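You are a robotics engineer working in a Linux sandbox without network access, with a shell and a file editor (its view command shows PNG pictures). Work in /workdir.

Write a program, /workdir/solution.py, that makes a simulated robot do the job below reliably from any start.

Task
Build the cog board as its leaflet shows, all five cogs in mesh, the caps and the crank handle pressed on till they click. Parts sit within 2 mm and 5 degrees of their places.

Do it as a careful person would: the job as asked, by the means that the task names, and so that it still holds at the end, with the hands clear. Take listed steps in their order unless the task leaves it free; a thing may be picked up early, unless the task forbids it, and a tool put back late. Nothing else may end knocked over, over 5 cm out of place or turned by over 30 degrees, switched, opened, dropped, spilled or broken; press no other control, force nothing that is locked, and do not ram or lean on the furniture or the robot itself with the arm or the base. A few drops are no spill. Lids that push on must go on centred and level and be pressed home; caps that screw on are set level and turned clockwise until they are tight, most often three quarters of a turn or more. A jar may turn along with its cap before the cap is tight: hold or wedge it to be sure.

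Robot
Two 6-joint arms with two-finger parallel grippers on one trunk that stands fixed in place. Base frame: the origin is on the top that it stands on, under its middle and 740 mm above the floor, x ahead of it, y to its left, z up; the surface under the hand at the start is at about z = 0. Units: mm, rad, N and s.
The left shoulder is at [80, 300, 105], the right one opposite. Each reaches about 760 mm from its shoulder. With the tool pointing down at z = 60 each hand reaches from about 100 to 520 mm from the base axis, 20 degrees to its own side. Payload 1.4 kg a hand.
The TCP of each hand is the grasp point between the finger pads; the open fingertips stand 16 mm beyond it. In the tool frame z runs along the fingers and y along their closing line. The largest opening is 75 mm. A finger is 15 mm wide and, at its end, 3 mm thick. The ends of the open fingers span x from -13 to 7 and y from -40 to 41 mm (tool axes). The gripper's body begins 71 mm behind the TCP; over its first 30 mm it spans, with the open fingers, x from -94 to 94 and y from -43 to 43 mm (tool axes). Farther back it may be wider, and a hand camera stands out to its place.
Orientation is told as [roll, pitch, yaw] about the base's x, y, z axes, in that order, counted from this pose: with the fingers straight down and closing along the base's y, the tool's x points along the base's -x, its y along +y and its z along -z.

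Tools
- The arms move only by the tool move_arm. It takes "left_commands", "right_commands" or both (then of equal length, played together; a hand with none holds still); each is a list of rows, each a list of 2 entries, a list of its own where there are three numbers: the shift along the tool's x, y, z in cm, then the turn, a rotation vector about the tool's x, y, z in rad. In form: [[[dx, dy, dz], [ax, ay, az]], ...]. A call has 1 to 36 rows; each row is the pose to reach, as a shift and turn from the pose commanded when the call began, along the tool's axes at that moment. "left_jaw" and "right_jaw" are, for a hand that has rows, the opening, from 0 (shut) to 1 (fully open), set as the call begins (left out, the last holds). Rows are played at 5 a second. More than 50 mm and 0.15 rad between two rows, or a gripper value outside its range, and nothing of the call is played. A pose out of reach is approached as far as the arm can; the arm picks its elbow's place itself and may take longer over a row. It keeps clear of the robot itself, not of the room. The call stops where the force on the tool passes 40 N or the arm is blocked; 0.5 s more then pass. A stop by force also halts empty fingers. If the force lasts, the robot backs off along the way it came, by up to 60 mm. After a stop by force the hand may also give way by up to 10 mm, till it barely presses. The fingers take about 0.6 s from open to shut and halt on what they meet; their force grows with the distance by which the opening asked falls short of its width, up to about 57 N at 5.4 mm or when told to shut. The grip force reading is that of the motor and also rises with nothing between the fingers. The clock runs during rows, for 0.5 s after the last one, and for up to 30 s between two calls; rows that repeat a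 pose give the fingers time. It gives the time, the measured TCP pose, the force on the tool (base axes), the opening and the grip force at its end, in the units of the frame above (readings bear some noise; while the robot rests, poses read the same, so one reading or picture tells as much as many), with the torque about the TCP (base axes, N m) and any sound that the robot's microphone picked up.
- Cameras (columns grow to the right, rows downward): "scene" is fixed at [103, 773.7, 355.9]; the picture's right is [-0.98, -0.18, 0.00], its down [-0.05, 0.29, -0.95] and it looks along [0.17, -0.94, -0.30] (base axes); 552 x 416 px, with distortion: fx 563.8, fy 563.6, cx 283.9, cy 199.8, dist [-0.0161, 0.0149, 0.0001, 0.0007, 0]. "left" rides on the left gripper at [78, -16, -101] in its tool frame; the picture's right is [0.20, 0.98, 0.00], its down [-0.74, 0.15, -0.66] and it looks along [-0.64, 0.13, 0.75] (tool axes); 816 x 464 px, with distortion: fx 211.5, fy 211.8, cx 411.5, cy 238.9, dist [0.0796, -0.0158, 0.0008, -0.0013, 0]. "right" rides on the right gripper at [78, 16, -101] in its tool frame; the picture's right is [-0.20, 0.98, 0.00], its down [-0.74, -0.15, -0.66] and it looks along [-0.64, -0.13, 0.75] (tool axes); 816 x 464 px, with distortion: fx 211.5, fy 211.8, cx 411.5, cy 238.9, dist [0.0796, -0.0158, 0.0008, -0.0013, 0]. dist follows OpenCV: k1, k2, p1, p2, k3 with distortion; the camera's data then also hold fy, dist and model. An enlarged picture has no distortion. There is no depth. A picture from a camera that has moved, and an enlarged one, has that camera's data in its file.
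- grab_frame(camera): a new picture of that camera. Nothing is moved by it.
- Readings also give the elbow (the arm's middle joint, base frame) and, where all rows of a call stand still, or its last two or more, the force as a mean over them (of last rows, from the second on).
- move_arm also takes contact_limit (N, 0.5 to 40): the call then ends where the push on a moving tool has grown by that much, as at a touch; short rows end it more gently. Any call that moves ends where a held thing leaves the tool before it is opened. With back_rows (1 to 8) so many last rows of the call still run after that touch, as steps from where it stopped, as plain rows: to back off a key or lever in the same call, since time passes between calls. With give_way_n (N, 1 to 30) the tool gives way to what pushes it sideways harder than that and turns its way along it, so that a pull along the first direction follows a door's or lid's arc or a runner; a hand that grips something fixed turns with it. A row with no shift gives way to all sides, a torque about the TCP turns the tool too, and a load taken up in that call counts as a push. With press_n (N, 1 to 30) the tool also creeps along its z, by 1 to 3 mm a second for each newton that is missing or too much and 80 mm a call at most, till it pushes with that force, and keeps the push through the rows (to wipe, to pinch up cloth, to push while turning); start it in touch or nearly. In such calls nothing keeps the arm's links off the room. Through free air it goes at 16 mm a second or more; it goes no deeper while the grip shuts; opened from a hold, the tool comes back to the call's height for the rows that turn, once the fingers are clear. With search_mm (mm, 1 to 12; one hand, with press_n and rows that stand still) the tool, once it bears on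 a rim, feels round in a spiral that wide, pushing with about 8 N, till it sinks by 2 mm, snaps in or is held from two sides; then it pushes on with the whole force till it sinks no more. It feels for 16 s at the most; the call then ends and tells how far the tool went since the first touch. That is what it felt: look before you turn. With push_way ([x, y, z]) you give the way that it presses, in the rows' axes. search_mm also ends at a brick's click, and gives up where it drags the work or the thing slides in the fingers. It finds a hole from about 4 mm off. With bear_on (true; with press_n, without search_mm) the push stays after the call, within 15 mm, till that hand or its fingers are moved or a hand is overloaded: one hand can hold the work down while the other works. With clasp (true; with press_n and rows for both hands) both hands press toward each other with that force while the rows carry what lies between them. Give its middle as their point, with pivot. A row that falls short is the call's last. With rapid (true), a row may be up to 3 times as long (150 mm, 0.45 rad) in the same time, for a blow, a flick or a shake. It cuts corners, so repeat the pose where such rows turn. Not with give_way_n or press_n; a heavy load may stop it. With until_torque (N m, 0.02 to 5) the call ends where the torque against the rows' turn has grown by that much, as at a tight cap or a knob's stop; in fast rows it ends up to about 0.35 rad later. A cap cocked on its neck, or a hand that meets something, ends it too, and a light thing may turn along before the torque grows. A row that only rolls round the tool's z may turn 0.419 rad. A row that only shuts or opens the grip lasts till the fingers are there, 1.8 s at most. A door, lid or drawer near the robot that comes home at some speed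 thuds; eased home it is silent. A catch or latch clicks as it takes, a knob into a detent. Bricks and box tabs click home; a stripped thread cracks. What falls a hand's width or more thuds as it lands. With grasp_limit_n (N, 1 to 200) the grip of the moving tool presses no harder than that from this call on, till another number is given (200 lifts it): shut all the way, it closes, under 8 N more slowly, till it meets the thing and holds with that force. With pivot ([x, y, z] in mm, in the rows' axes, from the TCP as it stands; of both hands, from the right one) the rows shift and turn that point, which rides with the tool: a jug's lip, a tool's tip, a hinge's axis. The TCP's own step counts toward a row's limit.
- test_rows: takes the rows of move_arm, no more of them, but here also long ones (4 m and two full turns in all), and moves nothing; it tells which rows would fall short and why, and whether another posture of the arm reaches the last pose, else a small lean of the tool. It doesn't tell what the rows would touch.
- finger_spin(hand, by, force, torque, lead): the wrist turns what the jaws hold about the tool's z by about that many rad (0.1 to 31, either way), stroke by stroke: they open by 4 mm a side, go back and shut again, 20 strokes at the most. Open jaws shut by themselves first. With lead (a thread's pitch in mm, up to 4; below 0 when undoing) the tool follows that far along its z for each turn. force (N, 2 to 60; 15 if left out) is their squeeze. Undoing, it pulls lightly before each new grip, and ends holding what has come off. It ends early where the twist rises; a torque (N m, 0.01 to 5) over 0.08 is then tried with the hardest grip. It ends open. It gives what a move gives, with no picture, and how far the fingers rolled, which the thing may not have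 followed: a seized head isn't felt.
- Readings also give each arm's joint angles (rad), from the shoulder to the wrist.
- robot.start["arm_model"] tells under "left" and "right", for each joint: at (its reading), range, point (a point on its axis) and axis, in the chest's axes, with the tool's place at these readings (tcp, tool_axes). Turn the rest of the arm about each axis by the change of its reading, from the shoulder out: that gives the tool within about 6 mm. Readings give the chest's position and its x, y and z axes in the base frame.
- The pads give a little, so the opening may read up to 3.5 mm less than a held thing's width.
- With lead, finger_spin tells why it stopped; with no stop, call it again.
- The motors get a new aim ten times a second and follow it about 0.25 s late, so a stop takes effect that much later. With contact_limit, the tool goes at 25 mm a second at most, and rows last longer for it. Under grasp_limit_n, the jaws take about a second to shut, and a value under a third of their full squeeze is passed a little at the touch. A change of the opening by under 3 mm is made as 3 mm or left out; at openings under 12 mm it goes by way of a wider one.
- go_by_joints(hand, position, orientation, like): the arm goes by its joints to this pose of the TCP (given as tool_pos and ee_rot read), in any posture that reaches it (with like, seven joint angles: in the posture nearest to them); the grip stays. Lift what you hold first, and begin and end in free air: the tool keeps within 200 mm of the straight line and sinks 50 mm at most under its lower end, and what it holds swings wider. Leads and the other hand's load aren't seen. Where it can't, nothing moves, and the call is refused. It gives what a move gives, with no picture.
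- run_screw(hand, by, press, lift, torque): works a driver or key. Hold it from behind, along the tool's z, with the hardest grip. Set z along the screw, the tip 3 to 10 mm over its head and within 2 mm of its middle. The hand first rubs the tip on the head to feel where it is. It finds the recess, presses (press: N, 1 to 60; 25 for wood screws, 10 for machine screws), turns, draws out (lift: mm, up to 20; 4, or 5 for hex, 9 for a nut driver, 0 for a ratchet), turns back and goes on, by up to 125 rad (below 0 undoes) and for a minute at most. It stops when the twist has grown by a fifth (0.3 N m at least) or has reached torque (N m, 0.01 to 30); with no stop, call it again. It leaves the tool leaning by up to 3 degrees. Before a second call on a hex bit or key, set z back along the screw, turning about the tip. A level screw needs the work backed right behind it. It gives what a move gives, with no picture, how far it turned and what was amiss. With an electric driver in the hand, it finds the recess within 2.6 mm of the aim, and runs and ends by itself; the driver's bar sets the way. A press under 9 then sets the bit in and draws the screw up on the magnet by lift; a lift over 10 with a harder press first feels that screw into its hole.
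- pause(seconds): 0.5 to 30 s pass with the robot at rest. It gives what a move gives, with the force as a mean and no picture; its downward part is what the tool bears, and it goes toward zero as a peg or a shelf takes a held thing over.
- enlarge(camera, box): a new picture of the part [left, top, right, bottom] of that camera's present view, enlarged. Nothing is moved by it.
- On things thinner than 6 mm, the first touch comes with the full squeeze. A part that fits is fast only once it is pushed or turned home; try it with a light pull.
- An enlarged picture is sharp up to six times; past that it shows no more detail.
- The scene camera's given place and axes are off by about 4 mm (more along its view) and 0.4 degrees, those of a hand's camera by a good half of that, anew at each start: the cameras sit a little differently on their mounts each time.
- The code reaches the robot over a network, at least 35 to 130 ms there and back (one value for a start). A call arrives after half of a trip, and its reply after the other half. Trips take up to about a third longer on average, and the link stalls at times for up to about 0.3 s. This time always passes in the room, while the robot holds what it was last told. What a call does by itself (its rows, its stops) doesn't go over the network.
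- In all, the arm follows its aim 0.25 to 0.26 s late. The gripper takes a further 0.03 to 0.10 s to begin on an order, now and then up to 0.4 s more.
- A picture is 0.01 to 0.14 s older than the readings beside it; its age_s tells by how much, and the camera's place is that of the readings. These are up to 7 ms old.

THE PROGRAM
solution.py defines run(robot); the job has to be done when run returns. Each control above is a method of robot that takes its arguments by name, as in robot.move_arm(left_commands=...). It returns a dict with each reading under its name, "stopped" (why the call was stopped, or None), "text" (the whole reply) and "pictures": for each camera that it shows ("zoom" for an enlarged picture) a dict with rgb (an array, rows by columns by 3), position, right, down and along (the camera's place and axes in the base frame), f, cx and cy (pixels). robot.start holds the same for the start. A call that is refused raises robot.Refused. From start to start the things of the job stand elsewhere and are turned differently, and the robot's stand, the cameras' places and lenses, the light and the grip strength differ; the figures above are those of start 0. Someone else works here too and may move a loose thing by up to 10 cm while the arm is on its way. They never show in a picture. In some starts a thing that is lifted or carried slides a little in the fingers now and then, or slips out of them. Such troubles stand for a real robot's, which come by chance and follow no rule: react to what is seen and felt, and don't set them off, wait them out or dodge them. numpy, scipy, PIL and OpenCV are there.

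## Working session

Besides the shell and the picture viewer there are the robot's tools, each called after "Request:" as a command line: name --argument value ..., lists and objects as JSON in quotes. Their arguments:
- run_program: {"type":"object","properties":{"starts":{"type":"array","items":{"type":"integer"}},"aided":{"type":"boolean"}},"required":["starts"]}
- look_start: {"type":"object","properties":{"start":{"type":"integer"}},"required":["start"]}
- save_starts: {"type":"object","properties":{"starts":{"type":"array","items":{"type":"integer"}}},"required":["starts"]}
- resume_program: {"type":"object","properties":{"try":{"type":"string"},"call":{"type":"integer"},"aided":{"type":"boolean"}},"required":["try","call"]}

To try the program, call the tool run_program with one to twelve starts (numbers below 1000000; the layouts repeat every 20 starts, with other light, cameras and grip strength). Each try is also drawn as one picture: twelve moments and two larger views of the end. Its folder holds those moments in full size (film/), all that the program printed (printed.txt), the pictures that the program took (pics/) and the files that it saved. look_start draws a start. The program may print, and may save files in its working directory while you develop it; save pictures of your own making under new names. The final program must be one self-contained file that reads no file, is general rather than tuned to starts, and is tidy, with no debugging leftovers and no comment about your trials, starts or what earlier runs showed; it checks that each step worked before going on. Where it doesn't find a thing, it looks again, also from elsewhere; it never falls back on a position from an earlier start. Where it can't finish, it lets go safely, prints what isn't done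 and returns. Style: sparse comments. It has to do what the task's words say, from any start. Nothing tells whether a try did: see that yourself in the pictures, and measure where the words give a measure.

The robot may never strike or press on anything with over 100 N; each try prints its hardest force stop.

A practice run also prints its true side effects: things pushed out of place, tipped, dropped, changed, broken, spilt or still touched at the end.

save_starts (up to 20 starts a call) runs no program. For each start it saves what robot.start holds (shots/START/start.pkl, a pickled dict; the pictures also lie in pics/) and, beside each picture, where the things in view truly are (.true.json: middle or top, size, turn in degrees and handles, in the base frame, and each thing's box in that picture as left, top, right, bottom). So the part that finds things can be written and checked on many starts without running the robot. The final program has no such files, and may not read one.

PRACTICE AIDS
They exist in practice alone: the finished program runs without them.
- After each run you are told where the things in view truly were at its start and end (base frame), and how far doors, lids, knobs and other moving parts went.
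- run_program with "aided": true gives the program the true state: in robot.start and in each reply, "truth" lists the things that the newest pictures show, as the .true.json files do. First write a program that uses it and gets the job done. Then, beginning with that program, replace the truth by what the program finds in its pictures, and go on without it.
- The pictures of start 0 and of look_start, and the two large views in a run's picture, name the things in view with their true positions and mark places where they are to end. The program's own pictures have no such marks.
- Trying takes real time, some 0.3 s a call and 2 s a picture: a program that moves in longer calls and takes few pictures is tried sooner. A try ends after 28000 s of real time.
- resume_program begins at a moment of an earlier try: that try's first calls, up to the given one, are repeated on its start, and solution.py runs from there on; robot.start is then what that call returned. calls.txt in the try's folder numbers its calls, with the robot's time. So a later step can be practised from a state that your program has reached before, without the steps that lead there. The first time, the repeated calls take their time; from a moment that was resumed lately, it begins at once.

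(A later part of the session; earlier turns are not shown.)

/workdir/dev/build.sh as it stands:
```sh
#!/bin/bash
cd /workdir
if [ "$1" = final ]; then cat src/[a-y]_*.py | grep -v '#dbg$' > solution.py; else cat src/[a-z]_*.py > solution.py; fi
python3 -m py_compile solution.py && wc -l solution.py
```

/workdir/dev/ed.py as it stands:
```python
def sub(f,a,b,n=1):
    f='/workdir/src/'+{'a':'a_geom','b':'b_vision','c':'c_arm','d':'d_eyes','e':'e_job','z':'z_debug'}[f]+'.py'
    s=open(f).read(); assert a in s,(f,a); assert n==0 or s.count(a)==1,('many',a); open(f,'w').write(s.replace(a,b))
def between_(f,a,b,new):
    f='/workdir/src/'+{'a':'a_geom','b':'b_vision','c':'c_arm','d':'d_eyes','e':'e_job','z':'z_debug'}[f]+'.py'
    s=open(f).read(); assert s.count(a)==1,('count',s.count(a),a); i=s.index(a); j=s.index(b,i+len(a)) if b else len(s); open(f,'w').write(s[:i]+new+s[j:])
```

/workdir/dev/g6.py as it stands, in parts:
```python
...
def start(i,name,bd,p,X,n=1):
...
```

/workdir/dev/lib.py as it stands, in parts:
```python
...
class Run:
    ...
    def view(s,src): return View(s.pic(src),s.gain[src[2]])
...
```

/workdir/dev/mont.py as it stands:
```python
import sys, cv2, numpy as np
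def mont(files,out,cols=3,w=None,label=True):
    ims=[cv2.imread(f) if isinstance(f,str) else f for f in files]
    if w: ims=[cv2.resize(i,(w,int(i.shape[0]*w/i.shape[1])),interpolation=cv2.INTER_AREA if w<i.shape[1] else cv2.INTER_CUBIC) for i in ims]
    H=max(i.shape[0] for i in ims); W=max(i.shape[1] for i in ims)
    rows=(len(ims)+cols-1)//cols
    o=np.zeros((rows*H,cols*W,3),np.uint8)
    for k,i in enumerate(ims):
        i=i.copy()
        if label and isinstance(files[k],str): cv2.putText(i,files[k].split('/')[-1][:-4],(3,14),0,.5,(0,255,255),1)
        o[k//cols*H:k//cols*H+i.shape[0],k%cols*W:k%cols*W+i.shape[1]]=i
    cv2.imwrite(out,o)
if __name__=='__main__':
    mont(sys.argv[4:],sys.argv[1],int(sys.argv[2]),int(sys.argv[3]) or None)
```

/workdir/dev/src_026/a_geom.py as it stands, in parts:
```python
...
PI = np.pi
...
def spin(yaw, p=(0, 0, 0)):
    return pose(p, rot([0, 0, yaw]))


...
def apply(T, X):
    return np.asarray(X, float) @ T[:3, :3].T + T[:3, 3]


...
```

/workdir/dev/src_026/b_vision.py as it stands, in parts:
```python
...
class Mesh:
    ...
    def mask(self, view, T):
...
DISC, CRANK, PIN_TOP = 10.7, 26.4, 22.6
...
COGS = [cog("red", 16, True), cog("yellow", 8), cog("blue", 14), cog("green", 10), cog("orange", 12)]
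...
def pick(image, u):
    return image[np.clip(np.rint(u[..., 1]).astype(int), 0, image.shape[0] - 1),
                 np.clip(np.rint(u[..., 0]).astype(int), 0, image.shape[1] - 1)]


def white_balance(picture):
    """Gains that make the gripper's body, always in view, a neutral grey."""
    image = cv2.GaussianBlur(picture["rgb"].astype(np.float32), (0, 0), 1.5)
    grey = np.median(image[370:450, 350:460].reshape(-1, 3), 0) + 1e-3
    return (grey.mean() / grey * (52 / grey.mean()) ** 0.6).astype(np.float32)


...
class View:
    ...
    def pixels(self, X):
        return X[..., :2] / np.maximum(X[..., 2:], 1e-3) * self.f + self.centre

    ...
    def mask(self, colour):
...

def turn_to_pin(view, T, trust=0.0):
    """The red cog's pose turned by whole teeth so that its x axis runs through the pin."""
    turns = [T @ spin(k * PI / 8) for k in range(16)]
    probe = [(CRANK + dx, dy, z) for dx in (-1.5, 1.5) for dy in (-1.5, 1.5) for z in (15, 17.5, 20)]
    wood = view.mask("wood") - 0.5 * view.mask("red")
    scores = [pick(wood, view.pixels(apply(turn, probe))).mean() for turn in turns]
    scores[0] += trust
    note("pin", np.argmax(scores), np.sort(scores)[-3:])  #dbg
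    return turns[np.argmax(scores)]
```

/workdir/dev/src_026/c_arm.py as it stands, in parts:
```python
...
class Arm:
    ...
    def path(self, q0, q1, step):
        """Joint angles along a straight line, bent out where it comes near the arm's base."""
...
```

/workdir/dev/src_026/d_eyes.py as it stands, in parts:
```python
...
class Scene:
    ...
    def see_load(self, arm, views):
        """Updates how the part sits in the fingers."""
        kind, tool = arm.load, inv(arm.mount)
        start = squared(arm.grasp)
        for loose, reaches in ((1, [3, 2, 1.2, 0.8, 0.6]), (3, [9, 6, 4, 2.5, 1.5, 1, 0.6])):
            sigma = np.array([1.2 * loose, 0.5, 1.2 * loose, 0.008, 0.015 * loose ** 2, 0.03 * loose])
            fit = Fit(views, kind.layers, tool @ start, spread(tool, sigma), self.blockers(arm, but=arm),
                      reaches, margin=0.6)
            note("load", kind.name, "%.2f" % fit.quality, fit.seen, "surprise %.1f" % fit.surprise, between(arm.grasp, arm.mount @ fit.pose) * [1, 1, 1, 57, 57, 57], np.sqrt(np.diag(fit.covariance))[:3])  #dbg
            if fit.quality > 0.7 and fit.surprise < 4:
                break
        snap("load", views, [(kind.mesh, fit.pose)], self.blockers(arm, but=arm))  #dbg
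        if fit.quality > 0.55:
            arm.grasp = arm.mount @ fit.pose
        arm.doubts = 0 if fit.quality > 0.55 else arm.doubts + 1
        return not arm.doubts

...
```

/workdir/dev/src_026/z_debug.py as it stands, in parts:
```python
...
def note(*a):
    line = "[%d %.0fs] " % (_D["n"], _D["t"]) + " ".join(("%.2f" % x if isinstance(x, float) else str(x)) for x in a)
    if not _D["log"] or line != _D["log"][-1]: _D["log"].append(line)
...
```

```bash
cd /workdir; sed -n '/===== yellow/,/===== blue/p' runs/026_start209/log.txt | cut -c1-170
```

```text
[79 110s] ===== yellow cog
[81 110s] route yellow cog 3.3 right 315 0.00 [ 157.17 -331.35    2.3 ]
[85 116s] measure yellow cog 0.98 [434] [ 157.28 -331.34    1.29] lean 0.1 [0.05 0.16 0.27]
[88 119s] measure yellow cog 0.98 [359] [ 158.88 -332.55    1.76] lean 0.3 [0.04 0.05 0.19]
[91 122s] grip yellow cog 20.60 [-1.   -0.23 29.51]
[95 132s] load yellow cog 0.95 [209] surprise 1.3 [-0.47 -0.12  1.21 -0.2  -0.41 -0.27] [0.05 0.08 0.26]
[95 132s] board right True [550 171 137] [552 172 177] doubt 2.7 surprise 2.2 [0.04 0.04 0.1 ]
[95 132s] measure red cog 0.91 [166] [280.32  62.26  20.74] lean 0.3 [0.13 0.11 0.56]
[95 132s] pin 0 [0.54 0.58 1.08]
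[95 132s] seat red cog [-0.63  0.59 -0.26] lean 0.3 turn -0.0
[95 132s] miss [-5.1   2.19 19.97]
[98 134s] load yellow cog 0.96 [254] surprise 0.4 [-0.14 -0.04  0.19  0.26  0.17 -0.07] [0.04 0.08 0.23]
[98 134s] board right True [531 187 144] [541 187 174] doubt 1.2 surprise 4.5 [0.03 0.03 0.09]
[98 134s] measure red cog 0.91 [180] [280.62  62.39  20.74] lean 0.3 [0.09 0.07 0.39]
[98 134s] pin 0 [0.29 0.58 1.  ]
[98 134s] seat red cog [-0.71  0.7  -0.27] lean 0.4 turn -0.1
[98 134s] miss [-1.26  0.35 -3.99]
[101 137s] settled [19.77 38.74 66.76] peg [19.58 36.96]
[102 138s] dipped -3.3 [-1.7 -2.4 -0.4]
[102 138s] engaged [19.04 37.45 55.21]
[103 140s] lower 46.2 0.00 [19.57 39.02 46.7 ] lean 0.4 [ 0.5  0.8 -0.2]
[104 141s] lower 37.7 0.00 [19.58 39.04 46.25] lean 0.4 [0.  0.9 7.8]
[105 142s] lower 37.3 0.00 [19.45 38.83 45.84] lean 0.4 [0.  0.7 8.6]
[105 142s] SETBACK the yellow cog does not go down its peg
[112 154s] load yellow cog 0.97 [216] surprise 0.4 [ 0.22  0.16 -0.34 -0.17 -0.1  -0.12] [0.04 0.07 0.24]
[112 154s] board right True [478  71 253] [479  71 277] doubt 2.6 surprise 1.4 [0.04 0.04 0.05]
[112 154s] measure red cog 0.93 [434] [281.03  62.58  20.73] lean 0.6 [0.05 0.12 0.22]
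[112 154s] pin 0 [-0.5 -0.5  2. ]
[112 154s] seat red cog [-0.27  0.26 -0.28] lean 0.6 turn -0.1
[112 154s] miss [-0.07  0.1  21.98]
[115 156s] load yellow cog 0.98 [248] surprise 0.6 [ 0.07 -0.03 -0.24  0.17 -0.43 -0.02] [0.04 0.07 0.21]
[115 156s] board right True [360  75 276] [364  75 304] doubt 1.1 surprise 2.7 [0.04 0.04 0.05]
[115 156s] measure red cog 0.94 [452] [280.93  62.6   20.82] lean 0.2 [0.05 0.1  0.19]
[115 156s] pin 0 [1. 1. 2.]
[115 156s] seat red cog [-0.28  0.27 -0.19] lean 0.2 turn 0.1
[115 156s] miss [ 0.25  0.36 -4.38]
[116 158s] settled [19.79 37.53 61.18] peg [19.57 37.04]
[117 159s] dipped 0.9 [-1.3 -0.7  0.2]
[117 159s] engaged [19.81 37.5  56.76]
[118 160s] lower 47.8 0.00 [20.5  38.69 49.03] lean 0.4 [ 0.2 -0.7  0.3]
[119 162s] lower 40.0 0.00 [19.73 37.94 46.22] lean 0.2 [ 0.5 -1.   5.1]
[120 163s] lower 37.2 0.00 [19.32 37.42 36.18] lean 0.4 [-0.4  0.1  1. ]
[121 165s] lower 27.2 0.00 [19.46 37.44 28.7 ] lean 0.2 [1.8 2.  0.4]
[122 166s] lower 19.7 0.00 [19.81 37.64 20.48] lean 0.2 [-0.4  0.4  0.9]
[127 171s] board right True [366  73 175] [368  73 203] doubt 2.0 surprise 1.9 [0.04 0.04 0.07]
[127 171s] measure yellow cog 0.93 [311] [309.89   9.51  20.63] lean 0.2 [0.05 0.11 0.34]
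[127 171s] seat yellow cog [ 0.25  0.15 -0.37] lean 0.2 turn 0.3
[127 171s] ===== blue cog
```

```bash
cd /workdir/runs/026_start200; ls d0[3-6]*; python3 ../../dev/mont.py ../../dev/m.png 3 520 d042*red* d044*red* d050*load* d053*load* d068*red*
```

```text
d036_07_pegs.jpg
d036_08_pegs.jpg
d036_09_pegs.jpg
d036_10_pegs.jpg
d039_11_red.jpg
d042_12_red.jpg
d044_13_red.jpg
d050_14_load.jpg
d053_15_load.jpg
d056_16_load.jpg
d068_17_red.jpg
```

View /workdir/dev/m.png

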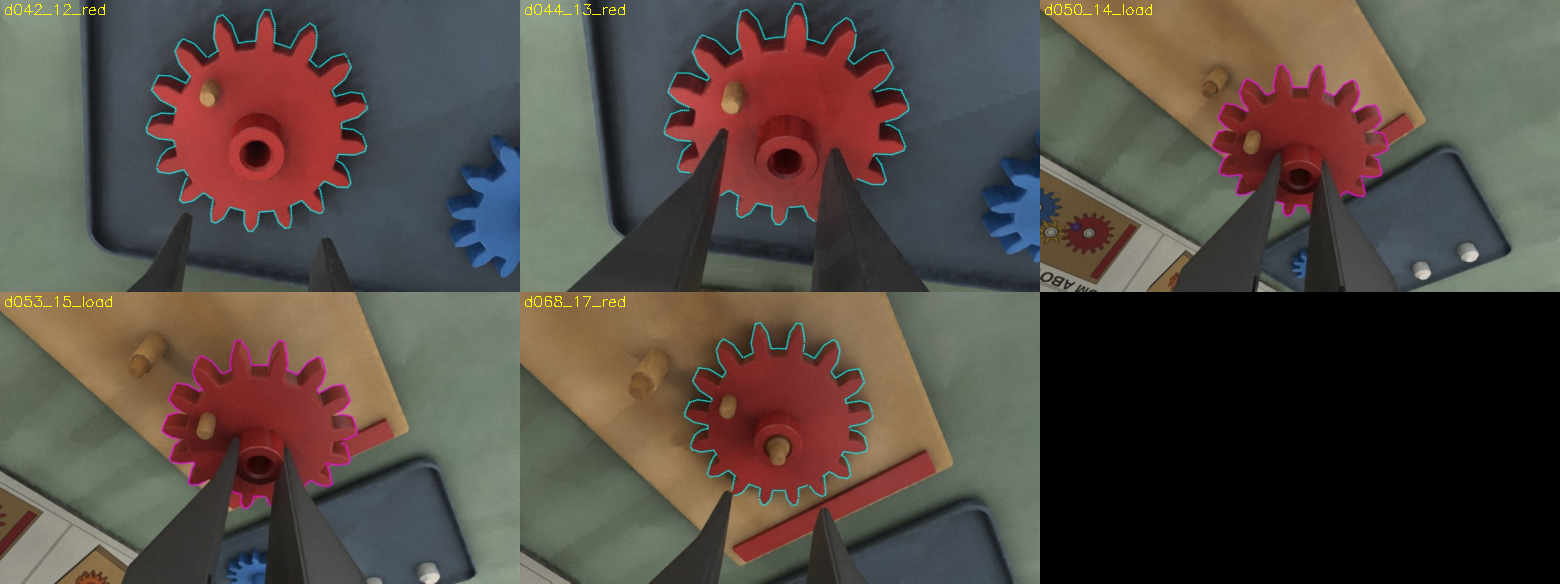

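```bash
cd /workdir; cat dev/t17.py | head -40; sed -n 1,60p dev/lib.py
```

```text
from lib import *
import os
A={}; bad=[]
for d in sorted(glob.glob('../runs/01[6-9]*')+glob.glob('../runs/02[3]*')):
    name=os.path.basename(d)
    if not os.path.exists(d+'/fits.pkl'): continue
    R=Run.__new__(Run); R.start,R.calls=pickle.load(open(d+'/rec.pkl','rb')); R.fits=pickle.load(open(d+'/fits.pkl','rb'))
    R.gain={k:white_balance(R.start['pictures'][k]) for k in ('left','right')}
    for k,f in enumerate(R.fits):
        if f['quality']<0.55 or f['who'] not in('measure','see_load','fit_board') or (f['who']=='fit_board' and k%4): continue
        v,fit=R.refit(f); dd=between(f['pose'],fit.pose)
        A.setdefault((f['colours'][0],f['by'] if f['who']=='measure' else f['who']),[]).append((fit.quality-f['quality'],norm(dd[:3]),fit.quality))
        if fit.quality<f['quality']-0.08 or norm(dd[:3])>1.2: bad.append((name,f['n'],f['colours'][0],f['by'],round(f['quality'],2),round(fit.quality,2),round(norm(dd[:3]),1)))
for k,a in sorted(A.items()):
    a=np.array(a); print(k,len(a),'dq',np.percentile(a[:,0],[0,50,100]),'dp',np.percentile(a[:,1],[50,95,100]),'minq %.2f'%a[:,2].min())
print(len(bad),[tuple(map(str,b)) for b in bad[:20]])
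import sys,pickle,glob,time,json
sys.path.insert(0,'/workdir/dev')
exec(compile(''.join(open(f).read() for f in sorted(glob.glob('/workdir/src/[a-z]_*.py'))),'/workdir/dev/all.py','exec'))
open('/workdir/dev/all.py','w').write(''.join(open(f).read() for f in sorted(glob.glob('/workdir/src/[a-z]_*.py'))))
_D["save"]=False
from mont import mont
np.set_printoptions(precision=2,suppress=True,linewidth=220)
def draw(v,items,k=1,blockers=()):
    im=cv2.resize(np.clip(v.image,0,255).astype(np.uint8),None,fx=k,fy=k,interpolation=cv2.INTER_CUBIC)
    for mesh,T in items:
        P,u,n=mesh.outline(v,T); u=u[~hidden(apply(T,P),blockers,1)]
        for p in u: cv2.circle(im,tuple(np.round(((p+.5)*k-.5)*16).astype(int)),12,(0,255,255),-1,cv2.LINE_AA,4)
    return im[...,::-1].copy()
class Run:
    def __init__(s,d):
        d=glob.glob('/workdir/runs/%s*'%d)[0]; s.d=d; s.name=d.split('/')[-1]
        s.start,s.calls=pickle.load(open(d+'/rec.pkl','rb')); s.fits=pickle.load(open(d+'/fits.pkl','rb'))
        s.gain={k:white_balance(s.start['pictures'][k]) for k in ('left','right')}
    def pic(s,src):
        p=s.calls[src[0]][2]['pictures'][src[1]]; return {**p,'rgb':cv2.imdecode(p['png'],1)}
    def view(s,src): return View(s.pic(src),s.gain[src[2]])
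    def layers(s,f):
        out=[]
        for m,c in zip(f['meshes'],f['colours']):
            M=Mesh.__new__(Mesh); M.__dict__=m; out.append((M,c))
        return out
    def refit(s,f,layers=None,**kw):
        views=[s.view(v) for v in f['views']]
        return views,Fit(views,layers or s.layers(f),f['prior'],f['cov'],f['blockers'],f['reaches'],**{**f['kw'],**kw})
def resid(v,layers,T,blockers,k=2,crop=True,margin=0.6):
    im=cv2.resize(np.clip(v.image,0,255).astype(np.uint8),None,fx=k,fy=k,interpolation=cv2.INTER_CUBIC)[...,::-1].copy()
    U=[]
    for mesh,colour in layers:
        P,u,n=mesh.outline(v,T); X=apply(T,P); free=~hidden(X,blockers,margin); u,n,X=u[free],n[free],X[free]
        if not len(u): continue
        U.append(u)
        off,ok=v.edges(u,n,max(1.5,0.7*v.f/np.median(X[:,2])),colour,True)
        for p,m,o,good,x in zip(u,n,off,ok,X):
            c=(0,0,255) if not good else (0,255,0) if abs(o)*x[2]/v.f<0.3+0.6*x[2]/v.f else (0,255,255)
            cv2.circle(im,tuple(np.round(((p+(m*o if good else 0)+.5)*k-.5)*16).astype(int)),16,c,-1,cv2.LINE_AA,4)
    if crop and U:
        U=np.vstack(U); a=np.maximum((U.min(0)-15)*k,0).astype(int); b=((U.max(0)+15)*k).astype(int); im=im[a[1]:b[1],a[0]:b[0]]
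    return im
```

```bash
cd /workdir; cat > /tmp/e4.py <<'EOF'
import sys; sys.path.insert(0,'/workdir/dev')
from ed import *
sub('b','''    wood = view.mask("wood") - 0.5 * view.mask("red")
''','''    wood = view.mask("wood") * COGS[0].mesh.mask(view, T) - 0.5 * view.mask("red")
''')
sub('d','''            arm.grasp = arm.mount @ fit.pose
''','''            arm.grasp = arm.mount @ (turn_to_pin(views[-1], fit.pose, 1.0) if kind is COGS[0] else fit.pose)
''')
EOF
python3 /tmp/e4.py; cd dev; cat > t19.py <<'EOF'
from lib import *
import os
def scores(view,T,own):
    turns = [T @ spin(k * PI / 8) for k in range(16)]
    probe = [(CRANK + dx, dy, z) for dx in (-1.5, 1.5) for dy in (-1.5, 1.5) for z in (15, 17.5, 20)]
    wood = view.mask("wood")*(COGS[0].mesh.mask(view,T) if own else 1) - 0.5 * view.mask("red")
    return np.array([pick(wood, view.pixels(apply(turn, probe))).mean() for turn in turns])
A={}
for d in sorted(glob.glob('../runs/0*')):
    name=os.path.basename(d)
    if not os.path.exists(d+'/fits.pkl'): continue
    R=Run.__new__(Run); R.start,R.calls=pickle.load(open(d+'/rec.pkl','rb')); R.fits=pickle.load(open(d+'/fits.pkl','rb'))
    R.gain={k:white_balance(R.start['pictures'][k]) for k in ('left','right')}
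    for k,f in enumerate(R.fits):
        if f['quality']<0.55 or f['colours'][0]!='red' or f['who'] not in('measure','see_load'): continue
        who=f['by'] if f['who']=='measure' else f['who']
        if who=='take': continue
        v=R.view(f['views'][-1]); trust=0 if who=='study_thing' else 1
        o,n=scores(v,f['pose'],0),scores(v,f['pose'],1); o[0]+=trust; n[0]+=trust
        A.setdefault(who,[]).append((np.diff(np.sort(o)[-2:])[0],np.diff(np.sort(n)[-2:])[0]))
        if o.argmax()!=n.argmax() or (trust and n.argmax()) or np.diff(np.sort(n)[-2:])[0]<0.35: print(name,f['n'],who,o.argmax(),np.sort(o)[-2:],n.argmax(),np.sort(n)[-2:])
for k,a in A.items(): print(k,len(a),np.percentile(a,[0,2,10,50],axis=0).T)
EOF
python3 t19.py
```

```text
016_start10 44 see_thing 6 [0.5 1. ] 6 [0.5 1. ]
016_start10 48 see_thing 6 [0.5 1. ] 6 [0.5 1. ]
016_start11 46 see_thing 6 [0.5 1. ] 6 [0.5 1. ]
016_start11 50 see_thing 6 [0.5 1. ] 6 [0.5 1. ]
016_start15 40 see_thing 6 [0.5 1. ] 6 [0.5 1. ]
016_start15 44 see_thing 6 [0.5 1. ] 6 [0.5 1. ]
016_start9 40 see_thing 6 [0.5 1. ] 6 [0.5 1. ]
016_start9 44 see_thing 6 [0.5 1. ] 6 [0.5 1. ]
017_start0 45 see_thing 6 [0.5 1. ] 6 [0.5 1. ]
017_start0 48 see_thing 6 [0.5 1. ] 6 [0.5 1. ]
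017_start1 40 see_thing 6 [0.5 1. ] 6 [0.5 1. ]
017_start1 44 see_thing 6 [0.5 1. ] 6 [0.5 1. ]
017_start2 39 see_thing 6 [0.5 1. ] 6 [0.5 1. ]
017_start2 42 see_thing 6 [0.5 1. ] 6 [0.5 1. ]
017_start2 78 see_seat 0 [1. 1.] 0 [1. 1.]
017_start3 39 see_thing 6 [0.5 1. ] 6 [0.5 1. ]
017_start3 42 see_thing 6 [0.5 1. ] 6 [0.5 1. ]
017_start4 46 see_thing 6 [0.5 1. ] 6 [0.5 1. ]
017_start4 49 see_thing 6 [0.5 1. ] 6 [0.5 1. ]
017_start5 45 see_thing 6 [0.5 1. ] 6 [0.5 1. ]
017_start5 48 see_thing 6 [0.5 1. ] 6 [0.5 1. ]
017_start6 54 see_thing 6 [0.5 1. ] 6 [0.5 1. ]
017_start6 58 see_thing 6 [0.5 1. ] 6 [0.5 1. ]
017_start7 39 see_thing 6 [0.5 1. ] 6 [0.5 1. ]
017_start7 42 see_thing 6 [0.5 1. ] 6 [0.5 1. ]
018_start13 40 see_thing 6 [0.5 1. ] 6 [0.5 1. ]
018_start13 44 see_thing 6 [0.5 1. ] 6 [0.5 1. ]
018_start13 63 see_thing 6 [0.5 1. ] 6 [0.5 1. ]
018_start13 67 see_thing 6 [0.5 1. ] 6 [0.5 1. ]
018_start14 40 see_thing 6 [0.5 1. ] 6 [0.5 1. ]
018_start14 44 see_thing 6 [0.5 1. ] 6 [0.5 1. ]
018_start17 44 see_thing 6 [0.5 1. ] 6 [0.5 1. ]
018_start17 48 see_thing 6 [0.5 1. ] 6 [0.5 1. ]
018_start18 40 see_thing 6 [0.5 1. ] 6 [0.5 1. ]
018_start18 44 see_thing 6 [0.5 1. ] 6 [0.5 1. ]
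018_start28 40 see_thing 6 [0.5 1. ] 6 [0.5 1. ]
018_start28 44 see_thing 6 [0.5  0.83] 6 [0.5  0.83]
018_start39 45 see_thing 6 [0.5 1. ] 6 [0.5 1. ]
018_start39 48 see_thing 6 [0.5 1. ] 6 [0.5 1. ]
019_start33 54 see_thing 6 [0.5 1. ] 6 [0.5 1. ]
019_start33 58 see_thing 6 [0.5 1. ] 6 [0.5 1. ]
019_start48 41 see_thing 6 [0.5 1. ] 6 [0.5 1. ]
019_start48 46 see_thing 6 [0.5  0.92] 6 [0.5  0.92]
019_start48 57 see_thing 6 [0.5 1. ] 6 [0.5 1. ]
019_start62 39 see_thing 6 [0.5 1. ] 6 [0.5 1. ]
019_start62 42 see_thing 6 [0.5 1. ] 6 [0.5 1. ]
019_start63 40 see_thing 6 [0.5 1. ] 6 [0.5 1. ]
019_start63 44 see_thing 6 [0.5  0.92] 6 [0.5  0.92]
019_start63 55 see_thing 6 [0.5 1. ] 6 [0.5 1. ]
019_start64 46 see_thing 6 [0.5 1. ] 6 [0.5 1. ]
019_start64 49 see_thing 6 [0.5 1. ] 6 [0.5 1. ]
019_start65 45 see_thing 6 [0.5 1. ] 6 [0.5 1. ]
019_start65 48 see_thing 6 [0.5 1. ] 6 [0.5 1. ]
019_start65 92 see_seat 0 [0.92 1.08] 0 [0.92 1.08]
019_start67 67 see_thing 6 [0.5 1. ] 6 [0.5 1. ]
019_start67 70 see_thing 6 [0.5 1. ] 6 [0.5 1. ]
019_start69 40 see_thing 6 [0.5 1. ] 6 [0.5 1. ]
019_start69 44 see_thing 6 [0.5 1. ] 6 [0.5 1. ]
019_start69 83 see_seat 0 [1. 1.] 0 [1. 1.]
019_start69 86 see_seat 0 [0.75 1.  ] 0 [0.75 1.  ]
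019_start69 89 see_seat 0 [0.67 1.  ] 0 [0.67 1.  ]
019_start70 44 see_thing 6 [0.5 1. ] 6 [0.5 1. ]
019_start70 48 see_thing 6 [0.5 1. ] 6 [0.5 1. ]
020_start100 103 see_seat 0 [1.   1.25] 0 [1.   1.25]
020_start105 115 see_seat 0 [0.88 1.17] 0 [0.88 1.17]
025_start100 105 see_seat 0 [0.92 1.17] 0 [0.92 1.17]
026_start200 50 see_load 1 [0.5 1. ] 1 [0.5 1. ]
026_start200 50 see_load 1 [0.5 1. ] 1 [0.5 1. ]
026_start200 53 see_load 1 [0.5 1. ] 1 [0.5 1. ]
026_start200 56 see_load 1 [0.5 1. ] 1 [0.5 1. ]
026_start200 68 see_seat 1 [0.5 1. ] 1 [0.5 1. ]
026_start200 97 see_seat 0 [0.83 1.  ] 0 [0.75 1.  ]
026_start204 77 see_seat 0 [1.   1.17] 0 [1.   1.17]
026_start205 96 see_seat 0 [1. 1.] 0 [1. 1.]
see_thing 58 [[0.33 0.42 0.5  0.5 ]
 [0.33 0.42 0.5  0.5 ]]
see_load 123 [[0.5 0.5 2.  2. ]
 [0.5 0.5 2.  2. ]]
see_seat 293 [[0.   0.24 0.67 1.79]
 [0.   0.25 0.67 1.92]]
study_thing 88 [[1.12 1.12 1.4  1.5 ]
 [0.38 0.38 1.4  1.5 ]]
```

```bash
cd /workdir; cat > /tmp/e5.py <<'EOF'
import sys; sys.path.insert(0,'/workdir/dev')
from ed import *
between_('b','def turn_to_pin(',None,'''def turn_to_pin(view, T, known=False):
    """The red cog's pose turned by whole teeth so that its x axis runs through the pin.

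    A turn that is `known` is kept unless the disc is seen to be bare there.
    """
    turns = [T @ spin(k * PI / 8) for k in range(16)]
    probe = [(CRANK + dx, dy, z) for dx in (-1.5, 1.5) for dy in (-1.5, 1.5) for z in (15, 17.5, 20)]
    wood = view.mask("wood") * COGS[0].mesh.mask(view, T) - 0.5 * view.mask("red")
    scores = [pick(wood, view.pixels(apply(turn, probe))).mean() for turn in turns]
    note("pin", np.argmax(scores), scores[0], np.sort(scores)[-3:])  #dbg
    return T if known and (scores[0] > -0.3 or max(scores) < 0.3) else turns[np.argmax(scores)]
''')
sub('d','fit.pose, 1.0)','fit.pose, True)',0)
EOF
python3 /tmp/e5.py; cd dev; cat > t19.py <<'EOF'
from lib import *
import os
A={}
for d in sorted(glob.glob('../runs/0*')):
    name=os.path.basename(d)
    if not os.path.exists(d+'/fits.pkl'): continue
    R=Run.__new__(Run); R.start,R.calls=pickle.load(open(d+'/rec.pkl','rb')); R.fits=pickle.load(open(d+'/fits.pkl','rb'))
    R.gain={k:white_balance(R.start['pictures'][k]) for k in ('left','right')}
    for k,f in enumerate(R.fits):
        if f['quality']<0.55 or f['colours'][0]!='red' or f['who'] not in('measure','see_load'): continue
        who=f['by'] if f['who']=='measure' else f['who']
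        if who not in ('see_seat','see_load'): continue
        v=R.view(f['views'][-1]); T=f['pose']
        good=turn_to_pin(v,T,True)
        if not np.allclose(good,T): print(name,f['n'],who,'changed')
        for s in (1,-1,2):
            A.setdefault(who,[]).append(np.allclose(turn_to_pin(v,good@spin(s*PI/8),True),good,atol=1e-6))
for k,a in A.items(): print(k,len(a),np.mean(a))
EOF
python3 t19.py; cd ..; dev/build.sh
```

```text
026_start200 50 see_load changed
026_start200 50 see_load changed
026_start200 53 see_load changed
026_start200 56 see_load changed
026_start200 68 see_seat changed
see_load 369 0.9349593495934959
see_seat 879 0.6928327645051194
1895 solution.py
```

Request:
run_program --starts '[211,212,214,216,218,219,220,228]'

```text
start 211: the program ran to its end; ended at 532 s after 465 calls; force stops 0; side effects: none; picture: runs/027_start211/film.png
truly, at the start (base frame, mm): cog board middle [290.0, -30.0, 29.0], turned -90.0 degrees; red cog middle [275.0, 250.0, 17.0], turned 142.0 degrees; yellow cog middle [162.0, -350.0, 13.0], turned 109.0 degrees; blue cog middle [405.0, 245.0, 17.0], turned 68.0 degrees; green cog middle [280.0, -296.0, 17.0], turned -127.0 degrees; orange cog middle [376.0, -293.0, 17.0], turned -12.0 degrees; white peg cap middle [250.0, 337.0, 13.0], turned -90.0 degrees; white peg cap middle [310.0, 337.0, 13.0], turned -90.0 degrees; white peg cap middle [370.0, 337.0, 13.0], turned -90.0 degrees; white peg cap middle [367.0, -382.0, 13.0], turned -96.0 degrees; white peg cap middle [459.0, -296.0, 13.0], turned -96.0 degrees; purple crank handle middle [450.0, -386.0, 27.0], turned -96.0 degrees; big cog tray middle [340.0, 275.0, 6.0], turned -90.0 degrees; small cog tray middle [367.0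, -332.0, 6.0], turned -96.0 degrees; cog board leaflet middle [597.0, 79.0, 133.0], turned -91.0 degrees
truly, at the end (base frame, mm): cog board middle [290.0, -30.0, 29.0], turned -90.0 degrees; red cog middle [281.0, 61.0, 34.0], turned -91.0 degrees; yellow cog middle [310.0, 8.0, 34.0], turned 110.0 degrees; blue cog middle [281.0, -41.0, 34.0], turned 13.0 degrees; green cog middle [315.0, -93.0, 34.0], turned 11.0 degrees; orange cog middle [286.0, -141.0, 34.0], turned -8.0 degrees; white peg cap middle [282.0, -41.0, 57.0], turned 178.0 degrees; white peg cap middle [310.0, 7.0, 57.0], turned -161.0 degrees; white peg cap middle [281.0, 61.0, 57.0], turned -138.0 degrees; white peg cap middle [286.0, -141.0, 57.0], turned -47.0 degrees; white peg cap middle [314.0, -93.0, 57.0], turned -59.0 degrees; purple crank handle middle [281.0, 35.0, 56.0], turned -13.0 degrees; small cog tray middle [367.0, -332.0, 6.0], turned -96.0 degrees; big cog tray middle [340.0, 275.0, 6.0], turned -90.0 degrees
truly, parts that move: posting box door turns from 0 (shut) to 110 (open) degrees: 0 at the start, 0 to 0 on the way, 0 at the end
The cog board is built.
calls 465 cpu 27

start 212: the program ran to its end; ended at 483 s after 384 calls; force stops 0; side effects: none; picture: runs/027_start212/film.png
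truly, at the start (base frame, mm): cog board middle [290.0, -130.0, 29.0], turned -90.0 degrees; red cog middle [275.0, 150.0, 17.0], turned 142.0 degrees; yellow cog middle [127.0, -404.0, 13.0], turned 144.0 degrees; blue cog middle [405.0, 145.0, 17.0], turned 68.0 degrees; green cog middle [272.0, -479.0, 17.0], turned -86.0 degrees; orange cog middle [365.0, -408.0, 17.0], turned -12.0 degrees; white peg cap middle [250.0, 237.0, 13.0], turned -90.0 degrees; white peg cap middle [310.0, 237.0, 13.0], turned -90.0 degrees; white peg cap middle [370.0, 237.0, 13.0], turned -90.0 degrees; white peg cap middle [355.0, -498.0, 13.0], turned -96.0 degrees; purple crank handle middle [438.0, -502.0, 27.0], turned -96.0 degrees; big cog tray middle [340.0, 175.0, 6.0], turned -90.0 degrees; small cog tray middle [356.0, -448.0, 6.0], turned -96.0 degrees; cog board leaflet middle [607.0, -9.0, 133.0], turned -92.0 degrees
truly, at the end (base frame, mm): cog board middle [290.0, -130.0, 29.0], turned -90.0 degrees; red cog middle [281.0, -39.0, 34.0], turned -90.0 degrees; yellow cog middle [310.0, -93.0, 34.0], turned -74.0 degrees; blue cog middle [282.0, -142.0, 34.0], turned 46.0 degrees; green cog middle [314.0, -193.0, 34.0], turned -77.0 degrees; orange cog middle [286.0, -241.0, 34.0], turned 40.0 degrees; white peg cap middle [281.0, -39.0, 57.0], turned -131.0 degrees; white peg cap middle [282.0, -141.0, 57.0], turned -138.0 degrees; white peg cap middle [310.0, -93.0, 57.0], turned -131.0 degrees; white peg cap middle [286.0, -242.0, 57.0], turned -53.0 degrees; white peg cap middle [314.0, -193.0, 57.0], turned 14.0 degrees; purple crank handle middle [281.0, -66.0, 56.0], turned 67.0 degrees; small cog tray middle [356.0, -448.0, 6.0], turned -96.0 degrees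; big cog tray middle [340.0, 175.0, 6.0], turned -90.0 degrees
The cog board is built.
calls 384 cpu 21

start 214: the program ran to its end; ended at 488 s after 385 calls; force stops 0; side effects: none; picture: runs/027_start214/film.png
truly, at the start (base frame, mm): cog board middle [290.0, -30.0, 29.0], turned -90.0 degrees; red cog middle [275.0, 250.0, 17.0], turned 142.0 degrees; yellow cog middle [278.0, -294.0, 17.0], turned -150.0 degrees; blue cog middle [405.0, 245.0, 17.0], turned 68.0 degrees; green cog middle [167.0, -309.0, 13.0], turned 99.0 degrees; orange cog middle [369.0, -297.0, 17.0], turned -2.0 degrees; white peg cap middle [250.0, 337.0, 13.0], turned -90.0 degrees; white peg cap middle [310.0, 337.0, 13.0], turned -90.0 degrees; white peg cap middle [370.0, 337.0, 13.0], turned -90.0 degrees; white peg cap middle [375.0, -387.0, 13.0], turned -86.0 degrees; white peg cap middle [451.0, -287.0, 13.0], turned -86.0 degrees; purple crank handle middle [458.0, -376.0, 27.0], turned -86.0 degrees; big cog tray middle [340.0, 275.0, 6.0], turned -90.0 degrees; small cog tray middle [367.0, -338.0, 6.0], turned -86.0 degrees; cog board leaflet middle [596.0, 71.0, 133.0], turned -89.0 degrees
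truly, at the end (base frame, mm): cog board middle [290.0, -30.0, 29.0], turned -90.0 degrees; red cog middle [281.0, 61.0, 34.0], turned -89.0 degrees; yellow cog middle [309.0, 7.0, 34.0], turned -29.0 degrees; blue cog middle [281.0, -41.0, 34.0], turned 21.0 degrees; green cog middle [314.0, -93.0, 34.0], turned 102.0 degrees; orange cog middle [287.0, -141.0, 34.0], turned 40.0 degrees; white peg cap middle [282.0, -41.0, 57.0], turned -161.0 degrees; white peg cap middle [281.0, 61.0, 57.0], turned -151.0 degrees; white peg cap middle [310.0, 7.0, 57.0], turned -139.0 degrees; white peg cap middle [286.0, -142.0, 57.0], turned -37.0 degrees; white peg cap middle [314.0, -93.0, 57.0], turned -46.0 degrees; purple crank handle middle [281.0, 34.0, 56.0], turned -9.0 degrees; small cog tray middle [367.0, -338.0, 6.0], turned -86.0 degrees; big cog tray middle [340.0, 275.0, 6.0], turned -90.0 degrees
The cog board is built.
calls 385 cpu 22

start 216: the program ran to its end; ended at 454 s after 349 calls; force stops 0; side effects: none; picture: runs/027_start216/film.png
truly, at the start (base frame, mm): cog board middle [290.0, -80.0, 29.0], turned -90.0 degrees; red cog middle [275.0, 200.0, 17.0], turned 142.0 degrees; yellow cog middle [255.0, -330.0, 17.0], turned -154.0 degrees; blue cog middle [405.0, 195.0, 17.0], turned 68.0 degrees; green cog middle [238.0, -446.0, 17.0], turned -39.0 degrees; orange cog middle [345.0, -340.0, 17.0], turned -6.0 degrees; white peg cap middle [250.0, 287.0, 13.0], turned -90.0 degrees; white peg cap middle [310.0, 287.0, 13.0], turned -90.0 degrees; white peg cap middle [370.0, 287.0, 13.0], turned -90.0 degrees; white peg cap middle [345.0, -430.0, 13.0], turned -90.0 degrees; white peg cap middle [428.0, -335.0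, 13.0], turned -90.0 degrees; purple crank handle middle [428.0, -425.0, 27.0], turned -90.0 degrees; big cog tray middle [340.0, 225.0, 6.0], turned -90.0 degrees; small cog tray middle [340.0, -380.0, 6.0], turned -90.0 degrees; cog board leaflet middle [599.0, 26.0, 133.0], turned -87.0 degrees
truly, at the end (base frame, mm): cog board middle [290.0, -80.0, 29.0], turned -90.0 degrees; red cog middle [280.0, 11.0, 34.0], turned -91.0 degrees; yellow cog middle [309.0, -42.0, 34.0], turned -29.0 degrees; blue cog middle [282.0, -91.0, 34.0], turned 21.0 degrees; green cog middle [314.0, -143.0, 34.0], turned 102.0 degrees; orange cog middle [286.0, -191.0, 34.0], turned 40.0 degrees; white peg cap middle [310.0, -43.0, 57.0], turned -140.0 degrees; white peg cap middle [281.0, 11.0, 57.0], turned -140.0 degrees; white peg cap middle [282.0, -91.0, 57.0], turned -151.0 degrees; white peg cap middle [286.0, -192.0, 57.0], turned -30.0 degrees; white peg cap middle [314.0, -143.0, 57.0], turned -62.0 degrees; purple crank handle middle [280.0, -16.0, 56.0], turned 88.0 degrees; small cog tray middle [340.0, -380.0, 6.0], turned -90.0 degrees; big cog tray middle [340.0, 225.0, 6.0], turned -90.0 degrees
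The cog board is built.
calls 349 cpu 20

start 218: the program ran to its end; ended at 451 s after 355 calls; force stops 0; side effects: none; picture: runs/027_start218/film.png
truly, at the start (base frame, mm): cog board middle [240.0, 20.0, 29.0], turned -90.0 degrees; red cog middle [225.0, 300.0, 17.0], turned 142.0 degrees; yellow cog middle [210.0, -244.0, 17.0], turned -154.0 degrees; blue cog middle [355.0, 295.0, 17.0], turned 68.0 degrees; green cog middle [228.0, -348.0, 17.0], turned 158.0 degrees; orange cog middle [300.0, -254.0, 17.0], turned -6.0 degrees; white peg cap middle [200.0, 387.0, 13.0], turned -90.0 degrees; white peg cap middle [260.0, 387.0, 13.0], turned -90.0 degrees; white peg cap middle [320.0, 387.0, 13.0], turned -90.0 degrees; white peg cap middle [300.0, -344.0, 13.0], turned -90.0 degrees; white peg cap middle [383.0, -248.0, 13.0], turned -90.0 degrees; purple crank handle middle [383.0, -338.0, 27.0], turned -90.0 degrees; small cog tray middle [295.0, -294.0, 6.0], turned -90.0 degrees; big cog tray middle [290.0, 325.0, 6.0], turned -90.0 degrees; cog board leaflet middle [555.0, 132.0, 133.0], turned -88.0 degrees
truly, at the end (base frame, mm): cog board middle [240.0, 20.0, 29.0], turned -90.0 degrees; red cog middle [231.0, 111.0, 34.0], turned -90.0 degrees; yellow cog middle [260.0, 57.0, 34.0], turned -29.0 degrees; blue cog middle [232.0, 8.0, 34.0], turned -4.0 degrees; green cog middle [264.0, -43.0, 34.0], turned -80.0 degrees; orange cog middle [236.0, -92.0, 34.0], turned 41.0 degrees; white peg cap middle [232.0, 9.0, 57.0], turned 166.0 degrees; white peg cap middle [231.0, 111.0, 57.0], turned -170.0 degrees; white peg cap middle [260.0, 57.0, 57.0], turned -161.0 degrees; white peg cap middle [236.0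, -92.0, 57.0], turned -20.0 degrees; purple crank handle middle [231.0, 84.0, 56.0], turned -11.0 degrees; big cog tray middle [290.0, 325.0, 6.0], turned -90.0 degrees; small cog tray middle [295.0, -294.0, 6.0], turned -90.0 degrees; cog board leaflet middle [555.0, 132.0, 133.0], turned -88.0 degrees
The cog board is built.
calls 355 cpu 20

start 219: the program ran to its end; ended at 449 s after 369 calls; force stops 0; side effects: none; picture: runs/027_start219/film.png
truly, at the start (base frame, mm): cog board middle [290.0, -230.0, 29.0], turned -90.0 degrees; red cog middle [275.0, 50.0, 17.0], turned 142.0 degrees; yellow cog middle [163.0, -495.0, 13.0], turned 155.0 degrees; blue cog middle [405.0, 45.0, 17.0], turned 68.0 degrees; green cog middle [49.0, -479.0, 13.0], turned -140.0 degrees; orange cog middle [364.0, -499.0, 17.0], turned 3.0 degrees; white peg cap middle [250.0, 137.0, 13.0], turned -90.0 degrees; white peg cap middle [310.0, 137.0, 13.0], turned -90.0 degrees; white peg cap middle [370.0, 137.0, 13.0], turned -90.0 degrees; white peg cap middle [378.0, -588.0, 13.0], turned -81.0 degrees; white peg cap middle [445.0, -481.0, 13.0], turned -81.0 degrees; purple crank handle middle [459.0, -570.0, 27.0], turned -81.0 degrees; small cog tray middle [365.0, -539.0, 6.0], turned -81.0 degrees; big cog tray middle [340.0, 75.0, 6.0], turned -90.0 degrees; cog board leaflet middle [595.0, -58.0, 133.0], turned -89.0 degrees
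truly, at the end (base frame, mm): cog board middle [290.0, -230.0, 29.0], turned -90.0 degrees; red cog middle [281.0, -139.0, 34.0], turned -90.0 degrees; yellow cog middle [309.0, -193.0, 34.0], turned 151.0 degrees; blue cog middle [281.0, -242.0, 34.0], turned 47.0 degrees; green cog middle [314.0, -293.0, 34.0], turned -79.0 degrees; orange cog middle [286.0, -341.0, 34.0], turned 11.0 degrees; white peg cap middle [281.0, -139.0, 57.0], turned -109.0 degrees; white peg cap middle [310.0, -193.0, 57.0], turned -128.0 degrees; white peg cap middle [282.0, -241.0, 57.0], turned -141.0 degrees; white peg cap middle [286.0, -342.0, 57.0], turned -51.0 degrees; white peg cap middle [314.0, -293.0, 57.0], turned -9.0 degrees; purple crank handle middle [280.0, -165.0, 56.0], turned 71.0 degrees; small cog tray middle [365.0, -539.0, 6.0], turned -81.0 degrees; big cog tray middle [340.0, 75.0, 6.0], turned -90.0 degrees
The cog board is built.
calls 369 cpu 21

start 220: the program ran to its end; ended at 460 s after 400 calls; force stops 0; side effects: none; picture: runs/027_start220/film.png
truly, at the start (base frame, mm): cog board middle [290.0, -130.0, 29.0], turned -90.0 degrees; red cog middle [275.0, 150.0, 17.0], turned 142.0 degrees; yellow cog middle [255.0, -380.0, 17.0], turned -154.0 degrees; blue cog middle [405.0, 145.0, 17.0], turned 68.0 degrees; orange cog middle [345.0, -390.0, 17.0], turned -6.0 degrees; white peg cap middle [250.0, 237.0, 13.0], turned -90.0 degrees; white peg cap middle [310.0, 237.0, 13.0], turned -90.0 degrees; white peg cap middle [370.0, 237.0, 13.0], turned -90.0 degrees; white peg cap middle [345.0, -480.0, 13.0], turned -90.0 degrees; white peg cap middle [428.0, -385.0, 13.0], turned -90.0 degrees; purple crank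 handle middle [428.0, -475.0, 27.0], turned -90.0 degrees; big cog tray middle [340.0, 175.0, 6.0], turned -90.0 degrees; small cog tray middle [340.0, -430.0, 6.0], turned -90.0 degrees; cog board leaflet middle [598.0, -23.0, 133.0], turned -90.0 degrees
truly, at the end (base frame, mm): cog board middle [290.0, -130.0, 29.0], turned -90.0 degrees; red cog middle [281.0, -40.0, 34.0], turned -90.0 degrees; yellow cog middle [310.0, -93.0, 34.0], turned -29.0 degrees; blue cog middle [282.0, -141.0, 34.0], turned 47.0 degrees; green cog middle [314.0, -193.0, 34.0], turned 29.0 degrees; orange cog middle [285.0, -242.0, 34.0], turned 41.0 degrees; white peg cap middle [310.0, -93.0, 57.0], turned -148.0 degrees; white peg cap middle [282.0, -141.0, 57.0], turned -141.0 degrees; white peg cap middle [281.0, -39.0, 57.0], turned -128.0 degrees; white peg cap middle [286.0, -242.0, 57.0], turned -49.0 degrees; white peg cap middle [314.0, -193.0, 57.0], turned -19.0 degrees; purple crank handle middle [281.0, -66.0, 56.0], turned -10.0 degrees; small cog tray middle [340.0, -430.0, 6.0], turned -90.0 degrees; big cog tray middle [340.0, 175.0, 6.0], turned -90.0 degrees
the cap is not between the fingers
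The cog board is built.
calls 400 cpu 21

start 228: the program ran to its end; ended at 498 s after 421 calls; force stops 0; side effects: none; picture: runs/027_start228/film.png
truly, at the start (base frame, mm): cog board middle [240.0, 70.0, 29.0], turned -90.0 degrees; red cog middle [225.0, 350.0, 17.0], turned 142.0 degrees; yellow cog middle [221.0, -192.0, 17.0], turned -160.0 degrees; blue cog middle [355.0, 345.0, 17.0], turned 68.0 degrees; green cog middle [217.0, -282.0, 17.0], turned -86.0 degrees; orange cog middle [310.0, -211.0, 17.0], turned -12.0 degrees; white peg cap middle [200.0, 437.0, 13.0], turned -90.0 degrees; white peg cap middle [260.0, 437.0, 13.0], turned -90.0 degrees; white peg cap middle [320.0, 437.0, 13.0], turned -90.0 degrees; white peg cap middle [301.0, -301.0, 13.0], turned -96.0 degrees; white peg cap middle [393.0, -215.0, 13.0], turned -96.0 degrees; purple crank handle middle [384.0, -304.0, 27.0], turned -96.0 degrees; small cog tray middle [301.0, -251.0, 6.0], turned -96.0 degrees; big cog tray middle [290.0, 375.0, 6.0], turned -90.0 degrees; cog board leaflet middle [540.0, 172.0, 133.0], turned -91.0 degrees
truly, at the end (base frame, mm): cog board middle [240.0, 70.0, 29.0], turned -90.0 degrees; red cog middle [231.0, 161.0, 34.0], turned -90.0 degrees; yellow cog middle [259.0, 107.0, 34.0], turned -73.0 degrees; blue cog middle [231.0, 59.0, 34.0], turned -4.0 degrees; green cog middle [264.0, 6.0, 34.0], turned 29.0 degrees; orange cog middle [236.0, -42.0, 34.0], turned 41.0 degrees; white peg cap middle [260.0, 107.0, 57.0], turned 178.0 degrees; white peg cap middle [232.0, 59.0, 57.0], turned 179.0 degrees; white peg cap middle [231.0, 161.0, 57.0], turned -160.0 degrees; white peg cap middle [236.0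, -42.0, 57.0], turned -40.0 degrees; white peg cap middle [264.0, 7.0, 57.0], turned -37.0 degrees; purple crank handle middle [230.0, 134.0, 56.0], turned -25.0 degrees; big cog tray middle [290.0, 375.0, 6.0], turned -90.0 degrees; small cog tray middle [301.0, -251.0, 6.0], turned -96.0 degrees; cog board leaflet middle [540.0, 172.0, 133.0], turned -91.0 degrees
The cog board is built.
calls 421 cpu 24
```

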